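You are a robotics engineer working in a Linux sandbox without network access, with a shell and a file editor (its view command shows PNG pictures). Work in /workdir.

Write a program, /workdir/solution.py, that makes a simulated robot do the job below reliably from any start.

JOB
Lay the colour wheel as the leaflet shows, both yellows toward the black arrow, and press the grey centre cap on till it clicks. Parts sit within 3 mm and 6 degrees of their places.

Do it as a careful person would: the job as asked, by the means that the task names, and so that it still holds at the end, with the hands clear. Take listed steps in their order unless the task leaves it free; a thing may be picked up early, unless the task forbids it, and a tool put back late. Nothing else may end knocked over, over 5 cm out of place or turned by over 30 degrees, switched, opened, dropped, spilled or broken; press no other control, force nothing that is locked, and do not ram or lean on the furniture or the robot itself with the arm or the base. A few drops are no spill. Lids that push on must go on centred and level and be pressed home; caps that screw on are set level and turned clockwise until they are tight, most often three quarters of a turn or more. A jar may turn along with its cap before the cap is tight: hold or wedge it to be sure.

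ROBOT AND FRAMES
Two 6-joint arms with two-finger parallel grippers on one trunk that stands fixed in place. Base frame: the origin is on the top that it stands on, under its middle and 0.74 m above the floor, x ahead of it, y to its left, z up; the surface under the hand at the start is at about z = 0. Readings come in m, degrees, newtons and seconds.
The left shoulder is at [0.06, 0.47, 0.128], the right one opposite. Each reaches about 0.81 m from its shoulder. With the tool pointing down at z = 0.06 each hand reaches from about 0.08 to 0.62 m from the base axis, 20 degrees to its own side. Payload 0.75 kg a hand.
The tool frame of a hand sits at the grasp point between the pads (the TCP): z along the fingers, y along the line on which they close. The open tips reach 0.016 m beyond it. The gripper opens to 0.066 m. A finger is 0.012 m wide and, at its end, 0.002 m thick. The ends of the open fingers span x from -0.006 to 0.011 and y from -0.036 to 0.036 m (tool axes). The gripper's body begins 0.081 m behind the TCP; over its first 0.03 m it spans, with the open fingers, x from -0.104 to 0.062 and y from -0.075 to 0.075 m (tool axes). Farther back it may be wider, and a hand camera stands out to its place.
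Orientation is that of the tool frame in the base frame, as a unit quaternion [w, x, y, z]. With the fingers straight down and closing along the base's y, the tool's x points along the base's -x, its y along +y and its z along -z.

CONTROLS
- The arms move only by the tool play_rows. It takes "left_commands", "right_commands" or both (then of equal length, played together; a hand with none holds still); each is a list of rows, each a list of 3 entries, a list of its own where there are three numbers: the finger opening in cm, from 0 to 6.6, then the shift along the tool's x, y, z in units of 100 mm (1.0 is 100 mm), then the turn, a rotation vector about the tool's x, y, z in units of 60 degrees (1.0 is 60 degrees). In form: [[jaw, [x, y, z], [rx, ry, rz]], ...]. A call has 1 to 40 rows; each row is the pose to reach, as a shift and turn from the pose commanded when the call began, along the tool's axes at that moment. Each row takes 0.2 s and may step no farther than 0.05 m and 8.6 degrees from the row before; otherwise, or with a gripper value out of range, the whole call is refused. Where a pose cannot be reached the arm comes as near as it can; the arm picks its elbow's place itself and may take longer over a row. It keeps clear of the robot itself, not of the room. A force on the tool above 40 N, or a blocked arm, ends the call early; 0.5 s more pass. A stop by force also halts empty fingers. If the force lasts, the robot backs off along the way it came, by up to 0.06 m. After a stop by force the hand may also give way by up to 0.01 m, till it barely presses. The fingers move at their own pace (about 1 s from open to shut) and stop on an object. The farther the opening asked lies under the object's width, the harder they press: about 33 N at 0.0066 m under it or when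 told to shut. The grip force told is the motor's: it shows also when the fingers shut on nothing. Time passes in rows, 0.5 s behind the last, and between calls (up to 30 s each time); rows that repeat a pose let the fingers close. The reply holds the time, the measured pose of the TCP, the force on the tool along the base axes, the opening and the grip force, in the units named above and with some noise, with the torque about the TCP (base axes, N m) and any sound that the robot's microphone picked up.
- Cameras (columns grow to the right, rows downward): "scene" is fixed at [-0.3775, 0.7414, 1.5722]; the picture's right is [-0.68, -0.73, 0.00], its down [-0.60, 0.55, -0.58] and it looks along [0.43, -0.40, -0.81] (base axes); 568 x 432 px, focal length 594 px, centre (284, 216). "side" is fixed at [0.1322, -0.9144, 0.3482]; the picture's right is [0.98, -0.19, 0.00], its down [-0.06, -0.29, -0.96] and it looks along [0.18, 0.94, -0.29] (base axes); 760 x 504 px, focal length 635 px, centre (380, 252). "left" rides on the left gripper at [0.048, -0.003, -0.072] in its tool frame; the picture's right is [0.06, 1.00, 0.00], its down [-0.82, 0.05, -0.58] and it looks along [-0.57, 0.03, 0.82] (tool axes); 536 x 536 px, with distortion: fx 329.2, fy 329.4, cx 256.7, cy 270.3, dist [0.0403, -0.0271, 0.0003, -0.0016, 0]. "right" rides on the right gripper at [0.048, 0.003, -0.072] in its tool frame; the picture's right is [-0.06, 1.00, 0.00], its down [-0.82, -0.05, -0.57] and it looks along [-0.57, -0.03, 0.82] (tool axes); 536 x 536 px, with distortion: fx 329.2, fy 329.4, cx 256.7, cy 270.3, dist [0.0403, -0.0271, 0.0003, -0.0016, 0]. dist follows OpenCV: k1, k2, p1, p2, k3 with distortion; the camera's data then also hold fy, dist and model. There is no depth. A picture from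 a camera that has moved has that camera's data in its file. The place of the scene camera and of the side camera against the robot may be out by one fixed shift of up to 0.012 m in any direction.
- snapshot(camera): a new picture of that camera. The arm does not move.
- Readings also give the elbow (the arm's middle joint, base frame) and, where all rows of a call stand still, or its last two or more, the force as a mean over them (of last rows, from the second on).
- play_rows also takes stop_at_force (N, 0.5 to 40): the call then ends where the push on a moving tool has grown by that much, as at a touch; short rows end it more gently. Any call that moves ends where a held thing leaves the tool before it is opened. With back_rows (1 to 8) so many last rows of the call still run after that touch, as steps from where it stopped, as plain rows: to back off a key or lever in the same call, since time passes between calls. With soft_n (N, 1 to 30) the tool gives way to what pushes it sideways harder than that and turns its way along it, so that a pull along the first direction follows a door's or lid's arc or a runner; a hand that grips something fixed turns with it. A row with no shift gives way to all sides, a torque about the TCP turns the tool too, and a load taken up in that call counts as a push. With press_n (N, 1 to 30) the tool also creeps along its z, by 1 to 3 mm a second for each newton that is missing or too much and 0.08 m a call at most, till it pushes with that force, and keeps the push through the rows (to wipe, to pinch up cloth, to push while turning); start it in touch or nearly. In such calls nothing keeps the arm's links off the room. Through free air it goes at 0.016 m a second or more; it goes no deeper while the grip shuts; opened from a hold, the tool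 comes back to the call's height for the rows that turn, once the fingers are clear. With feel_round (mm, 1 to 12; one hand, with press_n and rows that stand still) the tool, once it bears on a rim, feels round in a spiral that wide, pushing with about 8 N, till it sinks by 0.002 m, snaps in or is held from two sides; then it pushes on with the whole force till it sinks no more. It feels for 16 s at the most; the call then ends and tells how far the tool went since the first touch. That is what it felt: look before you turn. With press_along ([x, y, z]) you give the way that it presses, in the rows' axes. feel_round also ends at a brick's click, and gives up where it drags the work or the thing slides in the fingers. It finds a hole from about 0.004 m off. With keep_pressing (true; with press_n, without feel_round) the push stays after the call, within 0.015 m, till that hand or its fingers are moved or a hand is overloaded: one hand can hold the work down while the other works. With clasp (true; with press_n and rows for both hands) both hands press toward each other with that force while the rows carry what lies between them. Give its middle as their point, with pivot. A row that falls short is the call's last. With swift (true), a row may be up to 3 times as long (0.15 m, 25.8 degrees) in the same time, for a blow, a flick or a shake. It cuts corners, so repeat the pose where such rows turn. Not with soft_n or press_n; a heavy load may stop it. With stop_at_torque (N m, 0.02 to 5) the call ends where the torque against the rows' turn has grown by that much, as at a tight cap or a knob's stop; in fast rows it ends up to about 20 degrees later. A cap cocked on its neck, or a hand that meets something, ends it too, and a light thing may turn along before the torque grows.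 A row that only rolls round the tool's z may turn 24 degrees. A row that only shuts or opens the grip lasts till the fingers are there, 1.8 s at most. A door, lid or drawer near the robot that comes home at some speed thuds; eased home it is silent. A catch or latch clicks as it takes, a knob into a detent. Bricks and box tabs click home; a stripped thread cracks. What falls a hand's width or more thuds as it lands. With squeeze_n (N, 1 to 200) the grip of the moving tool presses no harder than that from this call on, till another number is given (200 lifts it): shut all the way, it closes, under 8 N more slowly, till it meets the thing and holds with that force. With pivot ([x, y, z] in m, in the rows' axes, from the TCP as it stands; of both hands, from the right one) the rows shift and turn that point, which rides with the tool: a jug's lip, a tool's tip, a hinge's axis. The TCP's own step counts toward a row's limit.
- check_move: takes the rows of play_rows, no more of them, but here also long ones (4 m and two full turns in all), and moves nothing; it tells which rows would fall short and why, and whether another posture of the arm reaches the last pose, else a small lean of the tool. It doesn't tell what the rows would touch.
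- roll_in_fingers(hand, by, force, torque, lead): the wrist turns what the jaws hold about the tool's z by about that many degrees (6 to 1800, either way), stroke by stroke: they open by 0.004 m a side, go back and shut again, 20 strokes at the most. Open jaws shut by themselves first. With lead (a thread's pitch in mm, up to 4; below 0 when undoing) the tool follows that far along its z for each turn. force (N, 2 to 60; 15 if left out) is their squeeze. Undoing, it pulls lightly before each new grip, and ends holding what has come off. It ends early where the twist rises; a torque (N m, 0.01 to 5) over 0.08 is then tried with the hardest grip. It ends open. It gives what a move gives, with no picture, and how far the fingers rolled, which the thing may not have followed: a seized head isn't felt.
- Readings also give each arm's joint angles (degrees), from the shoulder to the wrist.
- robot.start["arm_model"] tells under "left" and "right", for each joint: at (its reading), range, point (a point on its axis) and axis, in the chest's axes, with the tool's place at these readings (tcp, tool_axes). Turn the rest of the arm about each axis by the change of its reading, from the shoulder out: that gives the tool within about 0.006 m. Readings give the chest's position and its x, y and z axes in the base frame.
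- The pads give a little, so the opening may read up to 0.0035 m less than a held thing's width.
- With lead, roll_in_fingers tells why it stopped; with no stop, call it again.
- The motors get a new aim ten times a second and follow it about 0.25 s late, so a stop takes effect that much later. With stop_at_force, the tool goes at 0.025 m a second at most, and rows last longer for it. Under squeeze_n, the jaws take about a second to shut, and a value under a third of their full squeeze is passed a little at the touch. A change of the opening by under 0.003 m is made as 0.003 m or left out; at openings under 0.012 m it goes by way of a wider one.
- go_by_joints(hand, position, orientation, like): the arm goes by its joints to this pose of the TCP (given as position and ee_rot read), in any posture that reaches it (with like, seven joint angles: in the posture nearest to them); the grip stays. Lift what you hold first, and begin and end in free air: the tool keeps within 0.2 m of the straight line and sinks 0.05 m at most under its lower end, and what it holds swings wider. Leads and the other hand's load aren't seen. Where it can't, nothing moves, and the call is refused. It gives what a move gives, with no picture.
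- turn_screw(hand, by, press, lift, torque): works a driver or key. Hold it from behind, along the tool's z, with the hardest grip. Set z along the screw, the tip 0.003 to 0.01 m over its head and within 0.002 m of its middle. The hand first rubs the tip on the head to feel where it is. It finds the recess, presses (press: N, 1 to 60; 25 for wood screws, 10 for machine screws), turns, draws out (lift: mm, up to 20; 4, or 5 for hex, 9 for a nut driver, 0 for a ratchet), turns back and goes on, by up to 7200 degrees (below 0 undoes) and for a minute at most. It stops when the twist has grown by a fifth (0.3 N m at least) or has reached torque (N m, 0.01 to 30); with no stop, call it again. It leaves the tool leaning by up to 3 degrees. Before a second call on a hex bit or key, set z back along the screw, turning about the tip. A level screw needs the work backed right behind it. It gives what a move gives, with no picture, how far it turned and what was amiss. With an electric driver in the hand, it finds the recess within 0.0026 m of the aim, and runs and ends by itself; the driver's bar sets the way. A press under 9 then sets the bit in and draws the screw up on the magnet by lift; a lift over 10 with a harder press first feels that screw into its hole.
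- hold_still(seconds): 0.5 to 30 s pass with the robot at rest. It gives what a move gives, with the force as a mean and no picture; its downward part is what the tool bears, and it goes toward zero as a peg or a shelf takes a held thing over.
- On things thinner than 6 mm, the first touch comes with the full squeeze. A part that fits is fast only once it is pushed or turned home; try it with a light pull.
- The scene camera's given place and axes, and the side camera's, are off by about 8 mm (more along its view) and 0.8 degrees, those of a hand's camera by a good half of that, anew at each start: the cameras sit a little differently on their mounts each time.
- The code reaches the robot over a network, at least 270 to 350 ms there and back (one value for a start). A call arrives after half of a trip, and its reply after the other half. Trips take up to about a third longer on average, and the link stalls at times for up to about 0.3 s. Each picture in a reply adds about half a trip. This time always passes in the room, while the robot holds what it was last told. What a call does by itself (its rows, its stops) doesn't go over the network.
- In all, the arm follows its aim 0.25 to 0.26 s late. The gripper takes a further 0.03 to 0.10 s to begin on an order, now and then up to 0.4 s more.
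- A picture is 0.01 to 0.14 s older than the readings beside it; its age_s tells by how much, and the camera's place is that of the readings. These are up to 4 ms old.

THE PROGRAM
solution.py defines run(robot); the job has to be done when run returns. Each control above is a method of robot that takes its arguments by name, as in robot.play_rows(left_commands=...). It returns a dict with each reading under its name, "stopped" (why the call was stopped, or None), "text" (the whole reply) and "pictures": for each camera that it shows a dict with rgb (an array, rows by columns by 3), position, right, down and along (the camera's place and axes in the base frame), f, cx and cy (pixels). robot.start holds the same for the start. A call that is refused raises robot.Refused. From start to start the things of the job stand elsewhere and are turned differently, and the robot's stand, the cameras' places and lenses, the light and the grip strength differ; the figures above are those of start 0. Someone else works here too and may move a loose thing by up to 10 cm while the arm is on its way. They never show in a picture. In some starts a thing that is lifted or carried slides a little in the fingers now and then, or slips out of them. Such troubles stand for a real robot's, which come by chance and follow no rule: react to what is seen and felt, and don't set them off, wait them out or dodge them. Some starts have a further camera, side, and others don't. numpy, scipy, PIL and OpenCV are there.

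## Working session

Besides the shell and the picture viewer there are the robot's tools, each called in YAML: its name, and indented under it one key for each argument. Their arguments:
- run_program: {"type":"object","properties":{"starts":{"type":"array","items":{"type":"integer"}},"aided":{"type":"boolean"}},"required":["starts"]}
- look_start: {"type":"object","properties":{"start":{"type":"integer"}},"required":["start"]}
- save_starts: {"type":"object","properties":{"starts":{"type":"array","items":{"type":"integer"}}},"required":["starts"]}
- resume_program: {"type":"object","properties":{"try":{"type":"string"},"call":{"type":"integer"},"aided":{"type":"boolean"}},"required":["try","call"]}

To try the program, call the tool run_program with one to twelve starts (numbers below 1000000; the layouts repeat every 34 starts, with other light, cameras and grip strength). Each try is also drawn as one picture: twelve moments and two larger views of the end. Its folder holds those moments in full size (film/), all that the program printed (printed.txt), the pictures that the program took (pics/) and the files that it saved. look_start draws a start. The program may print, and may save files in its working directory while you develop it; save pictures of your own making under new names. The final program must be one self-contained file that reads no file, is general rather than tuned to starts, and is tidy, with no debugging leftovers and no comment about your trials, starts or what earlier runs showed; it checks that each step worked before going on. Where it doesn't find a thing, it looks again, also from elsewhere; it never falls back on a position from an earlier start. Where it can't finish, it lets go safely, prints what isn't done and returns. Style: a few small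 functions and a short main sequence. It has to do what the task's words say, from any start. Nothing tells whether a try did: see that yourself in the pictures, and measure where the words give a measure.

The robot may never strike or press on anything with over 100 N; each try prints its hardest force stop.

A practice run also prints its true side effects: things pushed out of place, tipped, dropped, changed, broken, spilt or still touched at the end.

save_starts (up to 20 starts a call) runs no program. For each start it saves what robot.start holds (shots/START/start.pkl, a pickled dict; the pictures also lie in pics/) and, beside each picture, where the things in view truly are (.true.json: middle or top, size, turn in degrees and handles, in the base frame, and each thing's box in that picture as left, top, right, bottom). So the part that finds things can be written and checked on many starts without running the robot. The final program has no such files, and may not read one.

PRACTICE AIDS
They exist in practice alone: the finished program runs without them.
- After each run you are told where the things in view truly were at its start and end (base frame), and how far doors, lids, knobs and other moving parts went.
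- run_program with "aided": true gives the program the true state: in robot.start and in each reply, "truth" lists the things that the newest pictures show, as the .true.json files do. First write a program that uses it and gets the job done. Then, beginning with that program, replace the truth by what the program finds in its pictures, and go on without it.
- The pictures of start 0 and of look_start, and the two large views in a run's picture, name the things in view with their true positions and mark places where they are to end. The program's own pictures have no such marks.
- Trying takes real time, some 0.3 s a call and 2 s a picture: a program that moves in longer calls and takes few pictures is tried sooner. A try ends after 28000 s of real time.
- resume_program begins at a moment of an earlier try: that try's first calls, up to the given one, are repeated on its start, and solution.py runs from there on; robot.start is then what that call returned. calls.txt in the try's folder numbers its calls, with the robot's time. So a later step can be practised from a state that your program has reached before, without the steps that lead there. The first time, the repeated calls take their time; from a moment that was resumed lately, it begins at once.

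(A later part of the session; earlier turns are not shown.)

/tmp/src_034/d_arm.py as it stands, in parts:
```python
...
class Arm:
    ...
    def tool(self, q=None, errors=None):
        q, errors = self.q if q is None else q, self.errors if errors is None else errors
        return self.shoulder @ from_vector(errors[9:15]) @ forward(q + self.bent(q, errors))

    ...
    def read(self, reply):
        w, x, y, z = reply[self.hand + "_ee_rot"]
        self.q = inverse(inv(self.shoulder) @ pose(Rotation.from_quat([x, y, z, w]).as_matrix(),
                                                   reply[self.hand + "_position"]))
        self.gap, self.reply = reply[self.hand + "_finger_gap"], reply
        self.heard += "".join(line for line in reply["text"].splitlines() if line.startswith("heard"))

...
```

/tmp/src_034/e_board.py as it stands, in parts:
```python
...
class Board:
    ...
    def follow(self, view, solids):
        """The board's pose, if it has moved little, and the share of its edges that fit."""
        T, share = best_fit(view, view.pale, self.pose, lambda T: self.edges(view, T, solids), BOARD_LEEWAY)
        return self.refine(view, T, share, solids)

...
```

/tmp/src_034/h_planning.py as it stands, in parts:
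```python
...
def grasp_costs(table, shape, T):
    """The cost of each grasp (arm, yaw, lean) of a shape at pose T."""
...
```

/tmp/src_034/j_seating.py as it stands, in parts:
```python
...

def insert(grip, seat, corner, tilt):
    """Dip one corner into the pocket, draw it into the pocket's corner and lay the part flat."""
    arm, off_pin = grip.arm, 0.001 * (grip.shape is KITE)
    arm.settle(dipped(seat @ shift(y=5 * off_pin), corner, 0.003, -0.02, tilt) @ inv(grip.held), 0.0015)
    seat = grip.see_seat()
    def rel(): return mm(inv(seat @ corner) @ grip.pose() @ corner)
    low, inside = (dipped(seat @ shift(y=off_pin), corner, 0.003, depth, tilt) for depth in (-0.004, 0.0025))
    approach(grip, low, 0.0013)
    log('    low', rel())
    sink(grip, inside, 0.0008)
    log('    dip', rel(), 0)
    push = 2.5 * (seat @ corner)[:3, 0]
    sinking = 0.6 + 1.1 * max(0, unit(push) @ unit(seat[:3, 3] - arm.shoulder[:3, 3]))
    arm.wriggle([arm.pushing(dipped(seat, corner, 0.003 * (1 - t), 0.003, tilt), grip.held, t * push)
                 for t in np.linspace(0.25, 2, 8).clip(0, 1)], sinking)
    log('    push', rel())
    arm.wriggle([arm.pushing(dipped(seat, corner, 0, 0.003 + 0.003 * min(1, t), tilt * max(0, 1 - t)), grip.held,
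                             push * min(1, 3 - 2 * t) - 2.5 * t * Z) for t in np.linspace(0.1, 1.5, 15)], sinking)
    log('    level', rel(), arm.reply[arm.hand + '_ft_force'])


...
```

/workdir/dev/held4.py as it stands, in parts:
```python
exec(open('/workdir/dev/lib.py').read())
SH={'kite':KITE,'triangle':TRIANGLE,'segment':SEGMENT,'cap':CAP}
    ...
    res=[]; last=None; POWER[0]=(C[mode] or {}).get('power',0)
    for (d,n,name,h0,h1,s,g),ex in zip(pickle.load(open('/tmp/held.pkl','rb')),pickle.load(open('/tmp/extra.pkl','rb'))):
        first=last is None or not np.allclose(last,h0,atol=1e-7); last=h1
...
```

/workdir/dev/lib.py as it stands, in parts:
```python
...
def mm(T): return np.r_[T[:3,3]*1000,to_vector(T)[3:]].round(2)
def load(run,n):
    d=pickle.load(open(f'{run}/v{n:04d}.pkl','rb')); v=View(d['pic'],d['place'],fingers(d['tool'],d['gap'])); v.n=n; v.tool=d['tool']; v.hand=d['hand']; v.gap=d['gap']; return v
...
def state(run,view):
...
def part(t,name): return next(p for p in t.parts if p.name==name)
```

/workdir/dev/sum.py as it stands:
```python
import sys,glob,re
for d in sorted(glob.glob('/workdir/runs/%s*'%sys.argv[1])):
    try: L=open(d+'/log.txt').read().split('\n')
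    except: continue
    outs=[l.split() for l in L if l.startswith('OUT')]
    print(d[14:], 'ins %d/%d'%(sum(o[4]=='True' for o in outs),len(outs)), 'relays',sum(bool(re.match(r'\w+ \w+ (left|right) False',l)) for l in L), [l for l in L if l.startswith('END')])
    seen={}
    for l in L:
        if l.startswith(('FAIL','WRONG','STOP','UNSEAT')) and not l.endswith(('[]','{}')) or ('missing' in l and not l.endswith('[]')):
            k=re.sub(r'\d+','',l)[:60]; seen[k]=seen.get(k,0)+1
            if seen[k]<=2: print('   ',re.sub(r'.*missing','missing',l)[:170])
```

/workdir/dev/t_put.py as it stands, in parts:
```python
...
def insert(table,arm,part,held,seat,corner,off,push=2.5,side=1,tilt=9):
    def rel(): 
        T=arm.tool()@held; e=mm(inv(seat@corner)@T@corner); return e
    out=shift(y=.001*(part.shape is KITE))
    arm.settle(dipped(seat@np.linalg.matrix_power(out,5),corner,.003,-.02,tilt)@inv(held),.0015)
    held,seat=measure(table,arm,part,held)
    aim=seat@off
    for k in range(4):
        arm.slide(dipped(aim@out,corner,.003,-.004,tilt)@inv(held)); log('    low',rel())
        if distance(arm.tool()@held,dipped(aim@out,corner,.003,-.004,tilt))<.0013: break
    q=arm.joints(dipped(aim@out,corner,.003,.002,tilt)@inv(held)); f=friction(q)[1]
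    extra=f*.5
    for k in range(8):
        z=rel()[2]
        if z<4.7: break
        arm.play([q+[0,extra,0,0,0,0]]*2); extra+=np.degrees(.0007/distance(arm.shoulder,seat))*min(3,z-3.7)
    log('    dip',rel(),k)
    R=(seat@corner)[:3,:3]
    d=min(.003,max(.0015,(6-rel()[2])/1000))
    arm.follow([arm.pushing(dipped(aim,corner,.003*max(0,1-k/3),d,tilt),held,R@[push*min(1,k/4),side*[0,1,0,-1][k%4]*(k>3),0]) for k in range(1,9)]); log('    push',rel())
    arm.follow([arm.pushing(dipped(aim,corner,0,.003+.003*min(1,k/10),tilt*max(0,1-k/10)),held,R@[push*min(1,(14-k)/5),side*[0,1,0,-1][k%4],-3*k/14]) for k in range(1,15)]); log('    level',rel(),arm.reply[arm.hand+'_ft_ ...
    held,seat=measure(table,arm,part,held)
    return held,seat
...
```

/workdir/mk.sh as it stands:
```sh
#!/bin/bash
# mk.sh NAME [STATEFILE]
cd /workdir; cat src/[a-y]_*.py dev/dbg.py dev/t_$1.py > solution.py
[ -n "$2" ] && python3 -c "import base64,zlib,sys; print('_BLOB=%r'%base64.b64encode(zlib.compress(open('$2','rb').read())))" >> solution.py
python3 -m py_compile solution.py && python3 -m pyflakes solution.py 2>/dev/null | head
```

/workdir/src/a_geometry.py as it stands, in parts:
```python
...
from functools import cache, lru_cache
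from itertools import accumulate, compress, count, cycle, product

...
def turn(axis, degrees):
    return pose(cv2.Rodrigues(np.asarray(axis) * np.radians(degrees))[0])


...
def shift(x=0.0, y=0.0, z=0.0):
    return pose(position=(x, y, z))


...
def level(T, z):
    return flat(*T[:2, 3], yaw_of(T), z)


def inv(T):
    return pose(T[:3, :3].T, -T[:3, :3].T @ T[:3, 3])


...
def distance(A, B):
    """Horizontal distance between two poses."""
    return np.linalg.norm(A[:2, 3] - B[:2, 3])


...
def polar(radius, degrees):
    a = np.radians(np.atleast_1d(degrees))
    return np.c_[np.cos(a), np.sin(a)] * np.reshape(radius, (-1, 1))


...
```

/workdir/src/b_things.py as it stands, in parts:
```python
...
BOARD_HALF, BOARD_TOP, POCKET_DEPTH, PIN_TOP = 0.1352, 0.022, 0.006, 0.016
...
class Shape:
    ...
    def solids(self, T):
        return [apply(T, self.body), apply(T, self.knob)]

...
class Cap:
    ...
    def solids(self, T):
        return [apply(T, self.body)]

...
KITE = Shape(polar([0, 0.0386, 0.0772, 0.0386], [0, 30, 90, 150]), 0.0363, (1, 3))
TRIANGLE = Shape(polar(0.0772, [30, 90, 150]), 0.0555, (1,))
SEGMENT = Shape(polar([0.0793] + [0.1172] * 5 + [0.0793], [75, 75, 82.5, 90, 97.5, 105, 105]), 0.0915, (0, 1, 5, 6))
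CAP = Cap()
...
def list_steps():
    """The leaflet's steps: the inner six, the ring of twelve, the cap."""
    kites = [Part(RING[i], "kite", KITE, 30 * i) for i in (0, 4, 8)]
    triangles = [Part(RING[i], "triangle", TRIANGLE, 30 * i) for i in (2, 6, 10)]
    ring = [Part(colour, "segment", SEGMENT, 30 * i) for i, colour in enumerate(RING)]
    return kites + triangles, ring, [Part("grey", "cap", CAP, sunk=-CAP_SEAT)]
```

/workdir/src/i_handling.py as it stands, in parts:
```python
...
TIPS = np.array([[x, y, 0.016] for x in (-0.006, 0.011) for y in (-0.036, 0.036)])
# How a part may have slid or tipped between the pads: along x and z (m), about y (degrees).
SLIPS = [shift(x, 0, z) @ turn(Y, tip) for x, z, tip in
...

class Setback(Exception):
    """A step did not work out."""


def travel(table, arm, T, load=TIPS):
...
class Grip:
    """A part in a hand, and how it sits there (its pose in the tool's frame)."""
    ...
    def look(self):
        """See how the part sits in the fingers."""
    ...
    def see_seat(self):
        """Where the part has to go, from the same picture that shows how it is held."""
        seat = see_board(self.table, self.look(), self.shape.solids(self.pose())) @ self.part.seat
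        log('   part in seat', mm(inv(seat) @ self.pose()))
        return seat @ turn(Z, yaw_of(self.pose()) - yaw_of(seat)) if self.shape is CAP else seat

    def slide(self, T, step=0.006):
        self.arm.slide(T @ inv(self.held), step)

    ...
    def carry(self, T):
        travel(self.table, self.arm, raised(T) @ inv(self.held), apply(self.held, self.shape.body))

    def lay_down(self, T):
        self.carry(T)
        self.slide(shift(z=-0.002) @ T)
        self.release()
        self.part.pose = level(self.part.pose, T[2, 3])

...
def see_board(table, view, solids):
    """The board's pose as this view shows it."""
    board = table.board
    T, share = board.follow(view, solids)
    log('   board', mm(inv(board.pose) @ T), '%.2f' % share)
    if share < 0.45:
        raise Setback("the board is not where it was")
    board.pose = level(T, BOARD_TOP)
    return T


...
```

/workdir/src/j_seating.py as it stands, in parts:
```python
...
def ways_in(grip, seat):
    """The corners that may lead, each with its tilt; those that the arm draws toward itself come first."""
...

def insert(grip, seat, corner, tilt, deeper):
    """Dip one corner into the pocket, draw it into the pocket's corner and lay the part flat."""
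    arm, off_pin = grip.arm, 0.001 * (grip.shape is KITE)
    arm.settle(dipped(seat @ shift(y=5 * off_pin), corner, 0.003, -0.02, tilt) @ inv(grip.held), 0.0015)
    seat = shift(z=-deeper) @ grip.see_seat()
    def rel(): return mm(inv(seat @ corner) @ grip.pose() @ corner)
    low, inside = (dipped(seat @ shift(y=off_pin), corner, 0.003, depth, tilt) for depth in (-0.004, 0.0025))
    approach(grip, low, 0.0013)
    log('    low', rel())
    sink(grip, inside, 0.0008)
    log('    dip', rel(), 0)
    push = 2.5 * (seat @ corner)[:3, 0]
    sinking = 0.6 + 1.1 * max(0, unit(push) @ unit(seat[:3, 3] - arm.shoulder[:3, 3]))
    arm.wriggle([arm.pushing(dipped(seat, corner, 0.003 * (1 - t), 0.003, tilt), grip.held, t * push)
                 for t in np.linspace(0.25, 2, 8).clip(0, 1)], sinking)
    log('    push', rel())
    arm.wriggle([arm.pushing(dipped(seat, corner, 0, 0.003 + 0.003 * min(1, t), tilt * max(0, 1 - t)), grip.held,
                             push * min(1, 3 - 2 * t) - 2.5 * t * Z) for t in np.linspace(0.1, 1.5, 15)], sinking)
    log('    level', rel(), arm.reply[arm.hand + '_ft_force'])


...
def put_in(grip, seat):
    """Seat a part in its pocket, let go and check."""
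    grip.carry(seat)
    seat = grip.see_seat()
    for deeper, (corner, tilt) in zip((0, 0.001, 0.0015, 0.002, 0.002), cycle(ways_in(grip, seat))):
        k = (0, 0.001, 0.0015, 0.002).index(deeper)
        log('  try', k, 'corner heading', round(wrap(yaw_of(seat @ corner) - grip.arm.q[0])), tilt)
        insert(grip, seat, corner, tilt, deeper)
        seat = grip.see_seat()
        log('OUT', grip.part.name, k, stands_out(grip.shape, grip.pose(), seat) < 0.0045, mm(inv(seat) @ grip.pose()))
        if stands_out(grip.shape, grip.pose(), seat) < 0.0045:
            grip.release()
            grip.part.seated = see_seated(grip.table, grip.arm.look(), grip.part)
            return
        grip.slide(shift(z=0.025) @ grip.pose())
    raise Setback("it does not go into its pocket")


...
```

View /workdir/v/a.jpg

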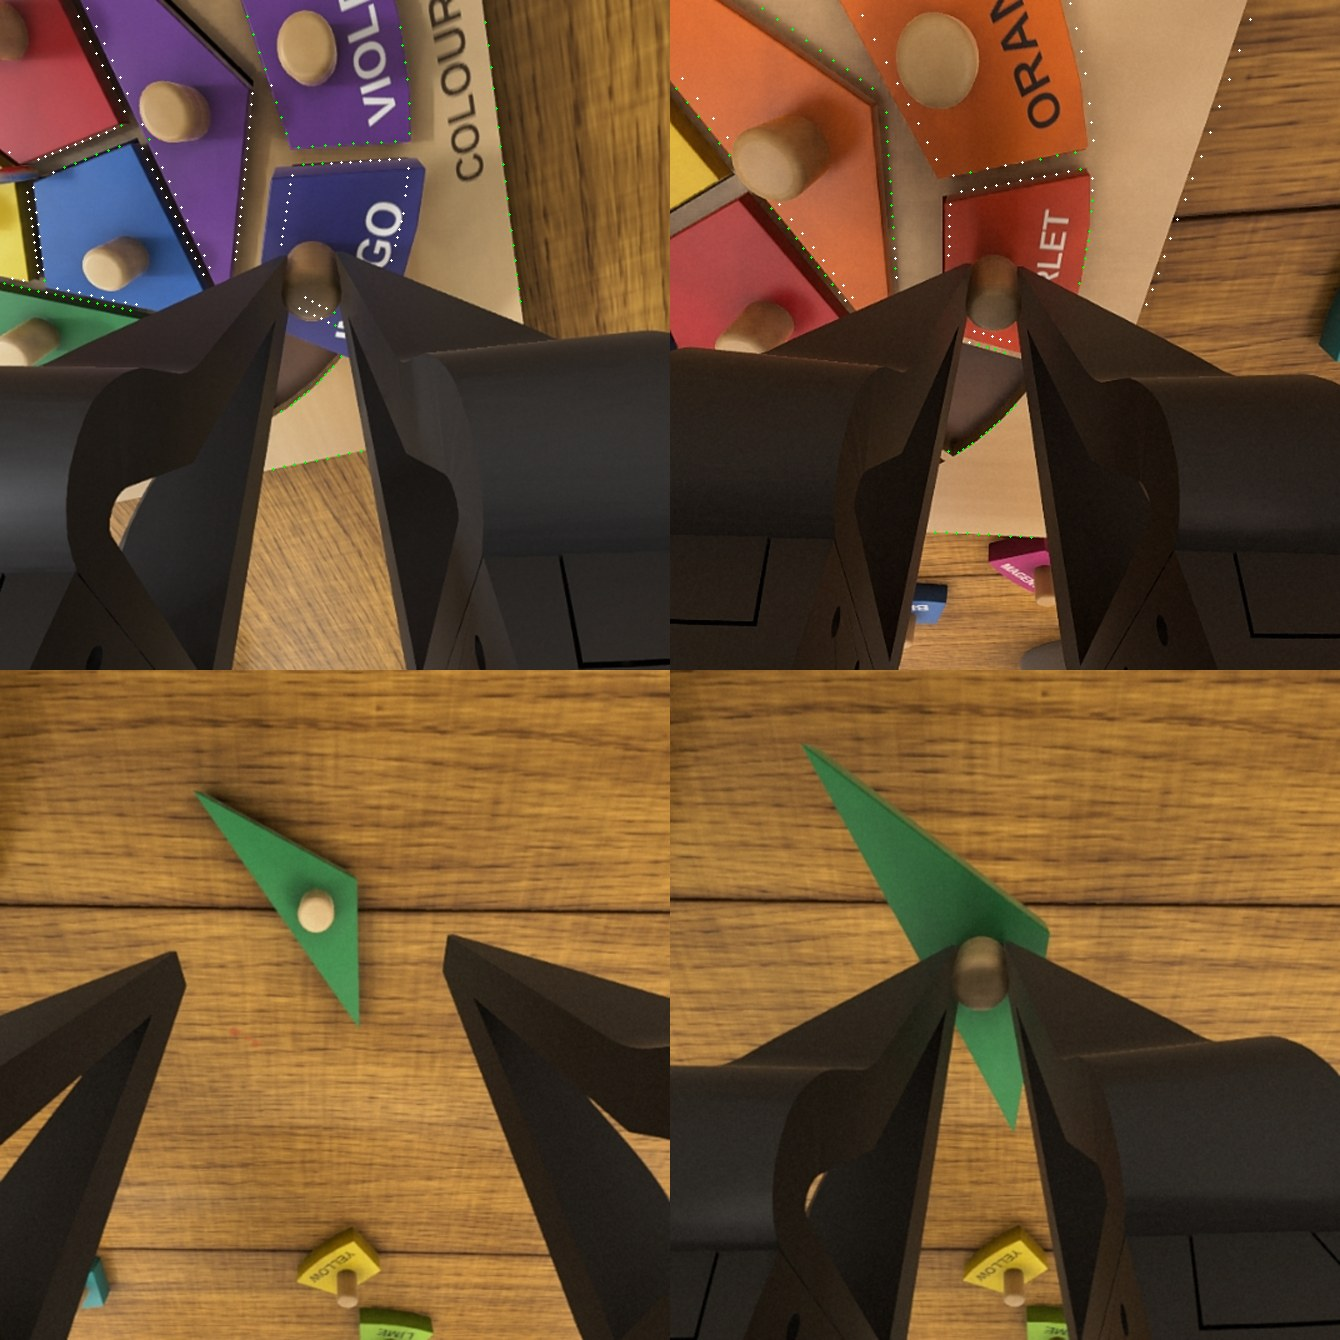

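```bash
cd /workdir; python3 - <<'E'
p='src/i_handling.py'; s=open(p).read()
a=s.index("# How a part may have slid"); b=s.index("\n\n\nclass Setback")
s=s[:a]+"""# How a part may have moved between the pads.
TIPPED = [turn(Y, 9), turn(Y, -9)]
SLID = [shift(0.003), shift(-0.003), shift(z=0.004), shift(z=-0.004), turn(Z, 8), turn(Z, -8)]
SLIPS = [shift(), *TIPPED, *SLID, *(slid @ tipped for slid, tipped in product(SLID, TIPPED))]"""+s[b:]
s=s.replace("""        self.carry(T)
        self.slide(shift(z=-0.002) @ T)
""","""        self.carry(T)
        with suppress(Stopped):
            self.slide(shift(z=-0.002) @ T)
""")
open(p,'w').write(s)
p='src/j_seating.py'; s=open(p).read()
s=s.replace("def insert(grip, seat, corner, tilt, deeper):","def insert(grip, seat, corner, tilt):").replace("shift(z=-deeper) @ grip.see_seat()","grip.see_seat()").replace("corner, tilt, deeper)","corner, tilt)")
s=s.replace("""    for deeper, (corner, tilt) in zip((0, 0.001, 0.0015, 0.002, 0.002), cycle(ways_in(grip, seat))):
        k = (0, 0.001, 0.0015, 0.002).index(deeper)
""","""    for k in range(4):
        ways = ways_in(grip, seat)
        corner, tilt = ways[k % len(ways)]
""")
open(p,'w').write(s)
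E
sed -i 's/count, cycle, product/count, product/' src/a_geometry.py
cat > dev/held5.py <<'E'
exec(open('/workdir/dev/lib.py').read())
import types
SH={'kite':KITE,'triangle':TRIANGLE,'segment':SEGMENT,'cap':CAP}
LAST=[]
def log(*a): LAST[:]=a
res=[]; last=None; rng=np.random.default_rng(0); B=[]
for (d,n,name,h0,h1,s,g),ex in zip(pickle.load(open('/tmp/held.pkl','rb')),pickle.load(open('/tmp/extra.pkl','rb'))):
    if not d[14:].startswith(sys.argv[1]): continue
    first=last is None or not np.allclose(last,h0,atol=1e-7); last=h1
    shape=SH[name.split()[1]]; v=load(d,n)
    if first: G=Grip.__new__(Grip); G.shape=shape; G.held=h0; G.firm=lambda:True
    G.arm=types.SimpleNamespace(look=lambda:v,tool=lambda:v.tool); held=G.held
    try: G.look()
    except Setback: print('setback',d[14:],n,name,LAST)
    new=G.held
    res.append(dict(run=d[14:],n=n,name=name,first=first,share=float(LAST[-1]),step=mm(inv(held)@new),nom=mm(g@new),out=ex.get('out'),pis=mm(inv(ex['seat'])@new) if 'seat' in ex else None,old=mm(g@h1)))
    if 'seat' in ex and n%3==0:
        t=state(d,n); t.board.pose=P=level(v.tool@ex['seat']@inv(part(t,name).seat),BOARD_TOP)
        if 'cap' not in name:
            sol=shape.solids(v.tool@new); a=t.board.follow(v,sol)[1]
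            t.board.pose=P@shift(*polar(0.012,rng.uniform(0,360))[0]); T,b=t.board.follow(v,sol); B.append((a,b,distance(T,P)))
S=np.array([r['share'] for r in res]); print(len(S),np.histogram(S,[0,.5,.6,.7,.8,.9,1.01])[0])
for lab,sel,key in (('air',lambda r:not r['first'] and r['out'] is None and 'cap' not in r['name'],'step'),('in',lambda r:r['out'],'pis'),('cap',lambda r:'cap' in r['name'],'nom'),('cap old',lambda r:'cap' in r['name'],'old')):
    D=np.array([r[key] for r in res if sel(r)]); print(' ',lab,len(D),'std',D.std(0),'p',np.percentile(np.linalg.norm(D[:,:3],axis=1),[90,98,100]))
print('  tilts',[(r['run'][-2:],r['n'],round(np.linalg.norm(r['nom'][3:5])),{None:'a',True:'in',False:'out'}[r['out']]) for r in res if np.linalg.norm(r['nom'][3:5])>4.2].__repr__().replace("'",'').replace(',',''))
B=np.array(B); print('board right',np.percentile(B[:,0],[0,1,5,50]),'wrong',np.percentile(B[B[:,2]>.003,1],[50,90,99,100]),(B[:,2]>.003).mean())
E
export OMP_NUM_THREADS=1 OPENBLAS_NUM_THREADS=1; python3 dev/held5.py 034 > /tmp/o1 & python3 dev/held5.py 035 > /tmp/o2; wait; cat /tmp/o1 /tmp/o2
```

```text
682 [  0   0   4  56 183 439]
  air 309 std [0.17 0.23 0.61 0.48 0.66 0.8 ] p [0.83 2.15 5.26]
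  in 145 std [0.69 0.54 0.99 1.18 0.87 0.47] p [2.07 2.86 4.61]
  cap 26 std [0.9  0.51 1.15 0.34 0.33 0.09] p [2.3  2.44 2.48]
  cap old 26 std [0.9  0.5  1.15 0.34 0.34 0.09] p [2.3  2.43 2.46]
  tilts [(42 147 5 a) (42 148 5 a) (42 149 6 a) (46 69 7 out) (46 70 7 a) (46 81 9 in) (47 120 12 in) (49 174 9 out) (49 175 10 a) (49 176 11 out) (49 177 10 a) (49 178 14 out) (49 179 10 a) (49 180 11 out) (49 181 10 a) (49 182 10 out)]
board right [0.55 0.57 0.61 0.74] wrong [0.19 0.27 0.35 0.36] 1.0
631 [  0   1   6  52 212 360]
  air 288 std [0.17 0.21 0.67 0.46 0.51 0.62] p [0.73 1.62 7.01]
  in 136 std [0.68 0.66 1.02 1.29 0.99 0.51] p [2.2  3.23 6.75]
  cap 22 std [0.8  0.63 0.86 0.22 0.26 0.19] p [2.21 2.31 2.32]
  cap old 22 std [0.79 0.63 0.87 0.22 0.26 0.19] p [2.23 2.3  2.3 ]
  tilts [(50 65 7 in) (51 169 14 in) (52 63 4 in) (52 123 12 a) (52 124 12 a) (52 125 13 a) (56 120 10 out) (56 121 11 a) (56 122 10 out) (56 123 11 a) (56 124 9 out) (56 125 10 a) (56 126 9 out) (56 127 10 a) (56 128 10 out)]
board right [0.57 0.6  0.63 0.74] wrong [0.18 0.27 0.41 0.49] 1.0
```

```bash
cd /workdir; sed -i 's/if share < 0.45:/if share < 0.4:/' src/i_handling.py; ./mk.sh full; rm -rf runs/02[0-7]*/v*.pkl
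```

```text
(no output)
```

run_program:
  starts: [58,59,60,61,62,63,64,66]

```text
start 58: the program ran to its end; ended at 1876 s after 854 calls; force stops 0; side effects: none; picture: runs/036_start58/film.png
truly, at the start (base frame, m): colour wheel board middle [0.402, -0.05, 0.019], turned -86.0 degrees; yellow kite middle [0.335, 0.258, 0.014], turned -177.0 degrees; red kite middle [0.64, 0.309, 0.014], turned -85.0 degrees; blue kite middle [0.35, 0.165, 0.014], turned 95.0 degrees; orange triangle middle [0.489, -0.243, 0.014], turned 0.0 degrees; violet triangle middle [0.593, -0.335, 0.014], turned 172.0 degrees; green triangle middle [0.464, -0.478, 0.014], turned -105.0 degrees; yellow segment middle [0.329, -0.256, 0.014], turned -78.0 degrees; amber segment middle [0.527, 0.304, 0.014], turned -35.0 degrees; orange segment middle [0.344, -0.43, 0.014], turned 5.0 degrees; scarlet segment middle [0.215, 0.258, 0.014], turned 7.0 degrees; red segment middle [0.552, 0.189, 0.014], turned 162.0 degrees; magenta segment middle [0.248, -0.291, 0.014], turned -65.0 degrees; violet segment middle [0.429, 0.288, 0.014], turned -114.0 degrees; indigo segment middle [0.078, -0.091, 0.014], turned 127.0 degrees; blue segment middle [0.129, 0.143, 0.014], turned -59.0 degrees
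truly, at the end (base frame, m): colour wheel board middle [0.401, -0.05, 0.019], turned -86.0 degrees; yellow kite middle [0.439, -0.047, 0.03], turned -86.0 degrees; red kite middle [0.384, -0.083, 0.03], turned 154.0 degrees; blue kite middle [0.38, -0.019, 0.03], turned 34.0 degrees; orange triangle middle [0.434, -0.098, 0.03], turned -146.0 degrees; violet triangle middle [0.344, -0.052, 0.03], turned 94.0 degrees; green triangle middle [0.426, 0.002, 0.03], turned -26.0 degrees; yellow segment middle [0.498, -0.043, 0.03], turned -86.0 degrees; amber segment middle [0.489, -0.092, 0.03], turned -116.0 degrees; orange segment middle [0.456, -0.13, 0.03], turned -146.0 degrees; scarlet segment middle [0.408, -0.146, 0.03], turned -176.0 degrees; red segment middle [0.359, -0.137, 0.03], turned 154.0 degrees; magenta segment middle [0.321, -0.105, 0.03], turned 123.0 degrees; violet segment middle [0.304, -0.058, 0.03], turned 94.0 degrees; indigo segment middle [0.314, -0.008, 0.03], turned 65.0 degrees; blue segment middle [0.347, 0.03, 0.03], turned 34.0 degrees
The red kite needs another try: it is not where it was
The red kite needs another try: it is not where it was
The red kite needs another try: it is not where it was

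start 59: the program ran to its end; ended at 1721 s after 774 calls; force stops 0; side effects: none; picture: runs/036_start59/film.png
truly, at the start (base frame, m): colour wheel board middle [0.396, 0.006, 0.019], turned -88.0 degrees; yellow kite middle [0.336, 0.226, 0.014], turned -77.0 degrees; red kite middle [0.409, 0.378, 0.014], turned 84.0 degrees; blue kite middle [0.22, 0.297, 0.014], turned 60.0 degrees; orange triangle middle [0.361, -0.39, 0.014], turned 14.0 degrees; violet triangle middle [0.156, -0.004, 0.014], turned -95.0 degrees; green triangle middle [0.603, -0.289, 0.014], turned -144.0 degrees; yellow segment middle [0.222, -0.227, 0.014], turned -15.0 degrees; amber segment middle [0.324, 0.451, 0.014], turned 139.0 degrees; orange segment middle [0.47, -0.394, 0.014], turned -136.0 degrees; scarlet segment middle [0.513, 0.273, 0.014], turned -156.0 degrees; red segment middle [0.515, 0.201, 0.014], turned -16.0 degrees; magenta segment middle [0.43, -0.188, 0.014], turned 171.0 degrees; violet segment middle [0.179, 0.151, 0.014], turned 91.0 degrees; indigo segment middle [0.17, -0.373, 0.014], turned 159.0 degrees; blue segment middle [0.126, 0.326, 0.014], turned -112.0 degrees
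truly, at the end (base frame, m): colour wheel board middle [0.392, 0.007, 0.019], turned -88.0 degrees; yellow kite middle [0.43, 0.008, 0.03], turned -88.0 degrees; red kite middle [0.374, -0.027, 0.03], turned 152.0 degrees; blue kite middle [0.372, 0.038, 0.03], turned 32.0 degrees; orange triangle middle [0.423, -0.042, 0.03], turned -148.0 degrees; violet triangle middle [0.334, 0.004, 0.03], turned 92.0 degrees; green triangle middle [0.42, 0.057, 0.03], turned -28.0 degrees; yellow segment middle [0.489, 0.011, 0.03], turned -88.0 degrees; amber segment middle [0.477, -0.038, 0.03], turned -118.0 degrees; orange segment middle [0.444, -0.075, 0.03], turned -148.0 degrees; scarlet segment middle [0.396, -0.089, 0.03], turned -178.0 degrees; red segment middle [0.346, -0.078, 0.03], turned 153.0 degrees; magenta segment middle [0.31, -0.044, 0.03], turned 121.0 degrees; violet segment middle [0.296, 0.003, 0.03], turned 92.0 degrees; indigo segment middle [0.306, 0.053, 0.03], turned 62.0 degrees; blue segment middle [0.34, 0.089, 0.03], turned 32.0 degrees
The yellow kite needs another try: it is not where it was
Stopped: the grey cap is out of reach. Not done: grey cap

start 60: the program ran to its end; ended at 1714 s after 769 calls; force stops 0; side effects: none; picture: runs/036_start60/film.png
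truly, at the start (base frame, m): colour wheel board middle [0.376, -0.088, 0.019], turned -96.0 degrees; yellow kite middle [0.088, 0.261, 0.014], turned -2.0 degrees; red kite middle [0.401, 0.269, 0.014], turned -108.0 degrees; blue kite middle [0.534, 0.249, 0.014], turned 58.0 degrees; orange triangle middle [0.524, -0.415, 0.014], turned 77.0 degrees; violet triangle middle [0.269, -0.366, 0.014], turned -19.0 degrees; green triangle middle [0.315, -0.461, 0.014], turned 2.0 degrees; yellow segment middle [0.427, -0.298, 0.014], turned 177.0 degrees; amber segment middle [0.238, 0.172, 0.014], turned 83.0 degrees; orange segment middle [0.138, -0.241, 0.014], turned -9.0 degrees; scarlet segment middle [0.102, -0.037, 0.014], turned -59.0 degrees; red segment middle [0.417, 0.118, 0.014], turned 159.0 degrees; magenta segment middle [0.149, -0.358, 0.014], turned 135.0 degrees; violet segment middle [0.322, 0.188, 0.014], turned -85.0 degrees; indigo segment middle [0.35, -0.567, 0.014], turned 130.0 degrees; blue segment middle [0.243, 0.398, 0.014], turned -132.0 degrees
truly, at the end (base frame, m): colour wheel board middle [0.376, -0.089, 0.019], turned -96.0 degrees; yellow kite middle [0.414, -0.093, 0.03], turned -96.0 degrees; red kite middle [0.354, -0.118, 0.03], turned 144.0 degrees; blue kite middle [0.361, -0.055, 0.03], turned 23.0 degrees; orange triangle middle [0.4, -0.141, 0.03], turned -157.0 degrees; violet triangle middle [0.319, -0.081, 0.03], turned 84.0 degrees; green triangle middle [0.41, -0.042, 0.03], turned -36.0 degrees; yellow segment middle [0.472, -0.099, 0.03], turned -97.0 degrees; amber segment middle [0.454, -0.145, 0.03], turned -127.0 degrees; orange segment middle [0.415, -0.177, 0.03], turned -157.0 degrees; scarlet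 segment middle [0.366, -0.184, 0.03], turned 174.0 degrees; red segment middle [0.318, -0.166, 0.03], turned 144.0 degrees; magenta segment middle [0.287, -0.128, 0.03], turned 114.0 degrees; violet segment middle [0.28, -0.078, 0.03], turned 84.0 degrees; indigo segment middle [0.298, -0.031, 0.03], turned 54.0 degrees; blue segment middle [0.337, 0.0, 0.03], turned 24.0 degrees
The red segment needs another try: it is not where it was

start 61: the program ran to its end; ended at 1542 s after 713 calls; force stops 0; side effects: none; picture: runs/036_start61/film.png
truly, at the start (base frame, m): colour wheel board middle [0.39, 0.05, 0.019], turned -90.0 degrees; yellow kite middle [0.342, 0.357, 0.014], turned -72.0 degrees; red kite middle [0.462, 0.539, 0.014], turned -132.0 degrees; blue kite middle [0.52, 0.38, 0.014], turned -179.0 degrees; orange triangle middle [0.556, -0.35, 0.014], turned 64.0 degrees; violet triangle middle [0.467, -0.189, 0.014], turned -174.0 degrees; green triangle middle [0.455, -0.307, 0.014], turned -59.0 degrees; yellow segment middle [0.303, -0.164, 0.014], turned -127.0 degrees; amber segment middle [0.328, 0.496, 0.014], turned 47.0 degrees; orange segment middle [0.246, -0.366, 0.014], turned -57.0 degrees; scarlet segment middle [0.2, 0.451, 0.014], turned 51.0 degrees; red segment middle [0.167, 0.247, 0.014], turned -107.0 degrees; magenta segment middle [0.082, -0.255, 0.014], turned -38.0 degrees; violet segment middle [0.09, 0.329, 0.014], turned 123.0 degrees; indigo segment middle [0.34, -0.329, 0.014], turned -146.0 degrees; blue segment middle [0.598, 0.208, 0.014], turned 29.0 degrees
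truly, at the end (base frame, m): colour wheel board middle [0.389, 0.05, 0.019], turned -90.0 degrees; yellow kite middle [0.427, 0.05, 0.03], turned -90.0 degrees; red kite middle [0.37, 0.018, 0.03], turned 150.0 degrees; blue kite middle [0.37, 0.082, 0.03], turned 30.0 degrees; orange triangle middle [0.418, 0.0, 0.03], turned -150.0 degrees; violet triangle middle [0.331, 0.05, 0.03], turned 90.0 degrees; green triangle middle [0.418, 0.1, 0.03], turned -30.0 degrees; yellow segment middle [0.485, 0.05, 0.03], turned -91.0 degrees; amber segment middle [0.472, 0.002, 0.03], turned -120.0 degrees; orange segment middle [0.437, -0.034, 0.03], turned -150.0 degrees; scarlet segment middle [0.389, -0.047, 0.03], turned -179.0 degrees; red segment middle [0.341, -0.033, 0.03], turned 150.0 degrees; magenta segment middle [0.305, 0.001, 0.03], turned 120.0 degrees; violet segment middle [0.292, 0.049, 0.03], turned 90.0 degrees; indigo segment middle [0.305, 0.098, 0.03], turned 60.0 degrees; blue segment middle [0.34, 0.133, 0.03], turned 30.0 degrees

start 62: the program ran to its end; ended at 1712 s after 779 calls; force stops 0; side effects: none; picture: runs/036_start62/film.png
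truly, at the start (base frame, m): colour wheel board middle [0.375, -0.1, 0.019], turned -1.0 degrees; yellow kite middle [0.588, 0.232, 0.014], turned 156.0 degrees; red kite middle [0.414, 0.282, 0.014], turned 20.0 degrees; blue kite middle [0.137, 0.059, 0.014], turned 76.0 degrees; orange triangle middle [0.538, -0.38, 0.014], turned -10.0 degrees; violet triangle middle [0.46, -0.284, 0.014], turned -8.0 degrees; green triangle middle [0.368, -0.606, 0.014], turned 131.0 degrees; yellow segment middle [0.278, -0.366, 0.014], turned 33.0 degrees; amber segment middle [0.395, 0.151, 0.014], turned 103.0 degrees; orange segment middle [0.108, -0.229, 0.014], turned -34.0 degrees; scarlet segment middle [0.518, 0.337, 0.014], turned 155.0 degrees; red segment middle [0.169, 0.355, 0.014], turned 141.0 degrees; magenta segment middle [0.404, -0.462, 0.014], turned -135.0 degrees; violet segment middle [0.155, 0.186, 0.014], turned 179.0 degrees; indigo segment middle [0.2, -0.337, 0.014], turned -8.0 degrees; blue segment middle [0.266, 0.117, 0.014], turned 157.0 degrees
truly, at the end (base frame, m): colour wheel board middle [0.374, -0.1, 0.019], turned -1.0 degrees; yellow kite middle [0.375, -0.062, 0.03], turned -1.0 degrees; red kite middle [0.407, -0.12, 0.03], turned -121.0 degrees; blue kite middle [0.342, -0.119, 0.03], turned 119.0 degrees; orange triangle middle [0.425, -0.073, 0.03], turned -61.0 degrees; violet triangle middle [0.373, -0.159, 0.03], turned 179.0 degrees; green triangle middle [0.325, -0.07, 0.03], turned 59.0 degrees; yellow segment middle [0.377, -0.004, 0.03], turned -1.0 degrees; amber segment middle [0.425, -0.018, 0.03], turned -32.0 degrees; orange segment middle [0.46, -0.054, 0.03], turned -61.0 degrees; scarlet segment middle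 [0.471, -0.102, 0.03], turned -91.0 degrees; red segment middle [0.457, -0.151, 0.03], turned -121.0 degrees; magenta segment middle [0.421, -0.185, 0.03], turned -151.0 degrees; violet segment middle [0.372, -0.197, 0.03], turned 179.0 degrees; indigo segment middle [0.323, -0.183, 0.03], turned 149.0 degrees; blue segment middle [0.29, -0.147, 0.03], turned 117.0 degrees

start 63: the program ran to its end; ended at 1752 s after 783 calls; force stops 0; side effects: none; picture: runs/036_start63/film.png
truly, at the start (base frame, m): colour wheel board middle [0.416, 0.1, 0.019], turned -95.0 degrees; yellow kite middle [0.183, 0.109, 0.014], turned 65.0 degrees; red kite middle [0.182, 0.584, 0.014], turned 53.0 degrees; blue kite middle [0.395, 0.327, 0.014], turned 1.0 degrees; orange triangle middle [0.306, -0.233, 0.014], turned 164.0 degrees; violet triangle middle [0.167, -0.114, 0.014], turned -82.0 degrees; green triangle middle [0.291, -0.391, 0.014], turned -153.0 degrees; yellow segment middle [0.134, -0.3, 0.014], turned -38.0 degrees; amber segment middle [0.131, 0.203, 0.014], turned -134.0 degrees; orange segment middle [0.5, -0.237, 0.014], turned -41.0 degrees; scarlet segment middle [0.357, 0.46, 0.014], turned -107.0 degrees; red segment middle [0.548, 0.294, 0.014], turned -74.0 degrees; magenta segment middle [0.468, -0.146, 0.014], turned -82.0 degrees; violet segment middle [0.318, 0.308, 0.014], turned -17.0 degrees; indigo segment middle [0.302, -0.119, 0.014], turned 47.0 degrees; blue segment middle [0.479, 0.374, 0.014], turned 141.0 degrees
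truly, at the end (base frame, m): colour wheel board middle [0.416, 0.1, 0.019], turned -95.0 degrees; yellow kite middle [0.454, 0.096, 0.03], turned -95.0 degrees; red kite middle [0.395, 0.069, 0.03], turned 144.0 degrees; blue kite middle [0.4, 0.133, 0.03], turned 25.0 degrees; orange triangle middle [0.44, 0.048, 0.03], turned -155.0 degrees; violet triangle middle [0.358, 0.104, 0.03], turned 85.0 degrees; green triangle middle [0.45, 0.147, 0.03], turned -35.0 degrees; yellow segment middle [0.513, 0.091, 0.03], turned -95.0 degrees; amber segment middle [0.495, 0.044, 0.03], turned -125.0 degrees; orange segment middle [0.456, 0.012, 0.03], turned -155.0 degrees; scarlet segment middle [0.408, 0.003, 0.03], turned 174.0 degrees; red segment middle [0.361, 0.02, 0.03], turned 145.0 degrees; magenta segment middle [0.328, 0.059, 0.03], turned 114.0 degrees; violet segment middle [0.32, 0.108, 0.03], turned 85.0 degrees; indigo segment middle [0.337, 0.155, 0.03], turned 55.0 degrees; blue segment middle [0.375, 0.187, 0.03], turned 24.0 degrees

start 64: the program ran to its end; ended at 1689 s after 760 calls; force stops 0; side effects: none; picture: runs/036_start64/film.png
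truly, at the start (base frame, m): colour wheel board middle [0.391, -0.003, 0.019], turned -90.0 degrees; yellow kite middle [0.277, 0.352, 0.014], turned 174.0 degrees; red kite middle [0.619, 0.341, 0.014], turned -36.0 degrees; blue kite middle [0.485, 0.277, 0.014], turned -56.0 degrees; orange triangle middle [0.5, -0.242, 0.014], turned -120.0 degrees; violet triangle middle [0.39, -0.219, 0.014], turned -97.0 degrees; green triangle middle [0.378, -0.37, 0.014], turned -83.0 degrees; yellow segment middle [0.167, 0.042, 0.014], turned -63.0 degrees; amber segment middle [0.322, 0.494, 0.014], turned -140.0 degrees; orange segment middle [0.276, -0.29, 0.014], turned 165.0 degrees; scarlet segment middle [0.39, 0.349, 0.014], turned -133.0 degrees; red segment middle [0.378, 0.252, 0.014], turned -29.0 degrees; magenta segment middle [0.102, -0.213, 0.014], turned 52.0 degrees; violet segment middle [0.177, 0.326, 0.014], turned -27.0 degrees; indigo segment middle [0.515, -0.401, 0.014], turned -52.0 degrees; blue segment middle [0.552, 0.449, 0.014], turned 53.0 degrees
truly, at the end (base frame, m): colour wheel board middle [0.389, -0.005, 0.019], turned -91.0 degrees; yellow kite middle [0.426, -0.005, 0.03], turned -91.0 degrees; red kite middle [0.369, -0.037, 0.03], turned 149.0 degrees; blue kite middle [0.37, 0.029, 0.03], turned 29.0 degrees; orange triangle middle [0.418, -0.055, 0.03], turned -151.0 degrees; violet triangle middle [0.332, -0.003, 0.03], turned 88.0 degrees; green triangle middle [0.419, 0.044, 0.03], turned -31.0 degrees; yellow segment middle [0.486, -0.007, 0.03], turned -91.0 degrees; amber segment middle [0.471, -0.055, 0.03], turned -121.0 degrees; orange segment middle [0.436, -0.09, 0.03], turned -152.0 degrees; scarlet segment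 middle [0.387, -0.102, 0.03], turned 179.0 degrees; red segment middle [0.339, -0.088, 0.03], turned 149.0 degrees; magenta segment middle [0.304, -0.052, 0.03], turned 118.0 degrees; violet segment middle [0.292, -0.002, 0.03], turned 89.0 degrees; indigo segment middle [0.306, 0.045, 0.03], turned 58.0 degrees; blue segment middle [0.342, 0.079, 0.03], turned 28.0 degrees

start 66: the program ran to its end; ended at 1551 s after 732 calls; force stops 0; side effects: none; picture: runs/036_start66/film.png
truly, at the start (base frame, m): colour wheel board middle [0.395, 0.041, 0.019], turned -90.0 degrees; yellow kite middle [0.362, 0.356, 0.014], turned -96.0 degrees; red kite middle [0.431, 0.485, 0.014], turned -26.0 degrees; blue kite middle [0.401, 0.267, 0.014], turned 107.0 degrees; orange triangle middle [0.577, -0.141, 0.014], turned 86.0 degrees; violet triangle middle [0.381, -0.199, 0.014], turned -115.0 degrees; green triangle middle [0.459, -0.33, 0.014], turned 4.0 degrees; yellow segment middle [0.576, -0.249, 0.014], turned 148.0 degrees; amber segment middle [0.109, 0.33, 0.014], turned 162.0 degrees; orange segment middle [0.26, -0.223, 0.014], turned 13.0 degrees; scarlet segment middle [0.192, 0.431, 0.014], turned 141.0 degrees; red segment middle [0.277, 0.37, 0.014], turned -58.0 degrees; magenta segment middle [0.244, -0.291, 0.014], turned 175.0 degrees; violet segment middle [0.501, 0.262, 0.014], turned 38.0 degrees; indigo segment middle [0.128, -0.228, 0.014], turned -65.0 degrees; blue segment middle [0.504, 0.367, 0.014], turned 93.0 degrees
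truly, at the end (base frame, m): colour wheel board middle [0.394, 0.041, 0.019], turned -90.0 degrees; yellow kite middle [0.431, 0.041, 0.03], turned -90.0 degrees; red kite middle [0.375, 0.008, 0.03], turned 150.0 degrees; blue kite middle [0.375, 0.073, 0.03], turned 30.0 degrees; orange triangle middle [0.423, -0.009, 0.03], turned -150.0 degrees; violet triangle middle [0.336, 0.042, 0.03], turned 90.0 degrees; green triangle middle [0.423, 0.091, 0.03], turned -30.0 degrees; yellow segment middle [0.49, 0.041, 0.03], turned -89.0 degrees; amber segment middle [0.478, -0.006, 0.03], turned -120.0 degrees; orange segment middle [0.443, -0.042, 0.03], turned -150.0 degrees; scarlet segment middle [0.394, -0.055, 0.03], turned -180.0 degrees; red segment middle [0.346, -0.043, 0.03], turned 150.0 degrees; magenta segment middle [0.311, -0.007, 0.03], turned 120.0 degrees; violet segment middle [0.297, 0.04, 0.03], turned 90.0 degrees; indigo segment middle [0.31, 0.09, 0.03], turned 60.0 degrees; blue segment middle [0.345, 0.125, 0.03], turned 30.0 degrees
```

```bash
cd /workdir; python3 dev/sum.py 036; grep -A12 "== state.*grey" runs/036_start59/log.txt | cut -c1-150; grep "^search\|^red kite\|^board" runs/036_start58/log.txt | cut -c1-170;  grep "^search\|^board" runs/036_start59/log.txt | cut -c1-170; cat > /tmp/s.py <<'E'
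exec(open('/workdir/dev/lib.py').read())
d='/workdir/runs/036_start59'
for n in (54,70,999):
    t=state(d,n); p=t.parts[-1]; print(n,mm(p.pose))
here=grasp_costs(t,CAP,p.pose); print(here.min((1,2)),[distance(a.shoulder,p.pose) for a in t.arms])
E
python3 /tmp/s.py; grep -n "^FAIL" runs/036_start58/log.txt
```

```text
036_start58 ins 18/19 relays 8 ['END 1875.7 855 1030 166 239']
    FAIL red kite Setback('it is not where it was') 62 ['', '']
    FAIL red kite Setback('it is not where it was') 73 ['', '']
036_start59 ins 18/18 relays 6 ['END 1720.6 775 934 134 243']
    FAIL yellow kite Setback('it is not where it was') 54 ['', '']
036_start60 ins 18/18 relays 6 ['END 1713.6 770 959 132 240']
    FAIL red segment Setback('it is not where it was') 127 ['', '']
036_start61 ins 18/18 relays 4 ['END 1542.1 714 881 120 240']
036_start62 ins 18/19 relays 7 ['END 1712.0 780 952 131 240']
036_start63 ins 19/21 relays 5 ['END 1751.5 784 951 128 243']
036_start64 ins 18/19 relays 5 ['END 1689.0 761 933 121 242']
036_start66 ins 18/18 relays 4 ['END 1550.7 733 901 124 243']
== state 768 grey cap
END 1720.6 775 934 134 243
board [395.73 -57.39  22.     0.     0.   -86.73] leaflet [613.73 -85.39   0.     0.     0.     0.  ] missing []
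red kite left False [-118.71 -118.71  -16.68] [-73.  54.  53. -13.  79. -71.]
search red kite left 0 67 71 [636.83 297.06   1.21   0.09  -0.14 -85.58]
red kite left False [-118.71 -118.71  -16.68] [-73.  54.  53. -13.  79. -71.]
search red kite left 0 78 82 [637.69 297.05   0.65   0.1   -0.12 -85.58]
red kite left False [-118.71 -118.71  -16.68] [-73.  54.  53. -13.  79. -71.]
search red kite left 0 89 93 [636.84 297.08   1.28   0.07  -0.18 -85.54]
red kite left False [-159.32  -65.99  -22.39] [-73.  54.  53. -13.  79. -71.]
red kite right True [ 90.   155.88  -0.  ] [ 52.  47.  61.  -3.  70. -45.]
board [394.75   4.78  22.     0.     0.   -87.9 ] leaflet [616.75 -15.22   0.     0.     0.     2.  ] missing []
search yellow kite left 0 59 63 [408.07 235.99   3.64   0.05  -0.12 -82.07]
54 [571.27 -39.21  -1.49   0.02   0.02   0.02]
70 [570.68 -38.68  -0.95   0.02   0.02  -0.01]
999 [570.68 -38.68  -0.95   0.02   0.02  -0.01]
[inf inf] [np.float64(0.7207995347847801), np.float64(0.6684505990747214)]
31:FAIL red kite Setback('it is not where it was') 62 ['', '']
46:FAIL red kite Setback('it is not where it was') 73 ['', '']
61:FAIL red kite Setback('it is not where it was') 84 ['', '']
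```

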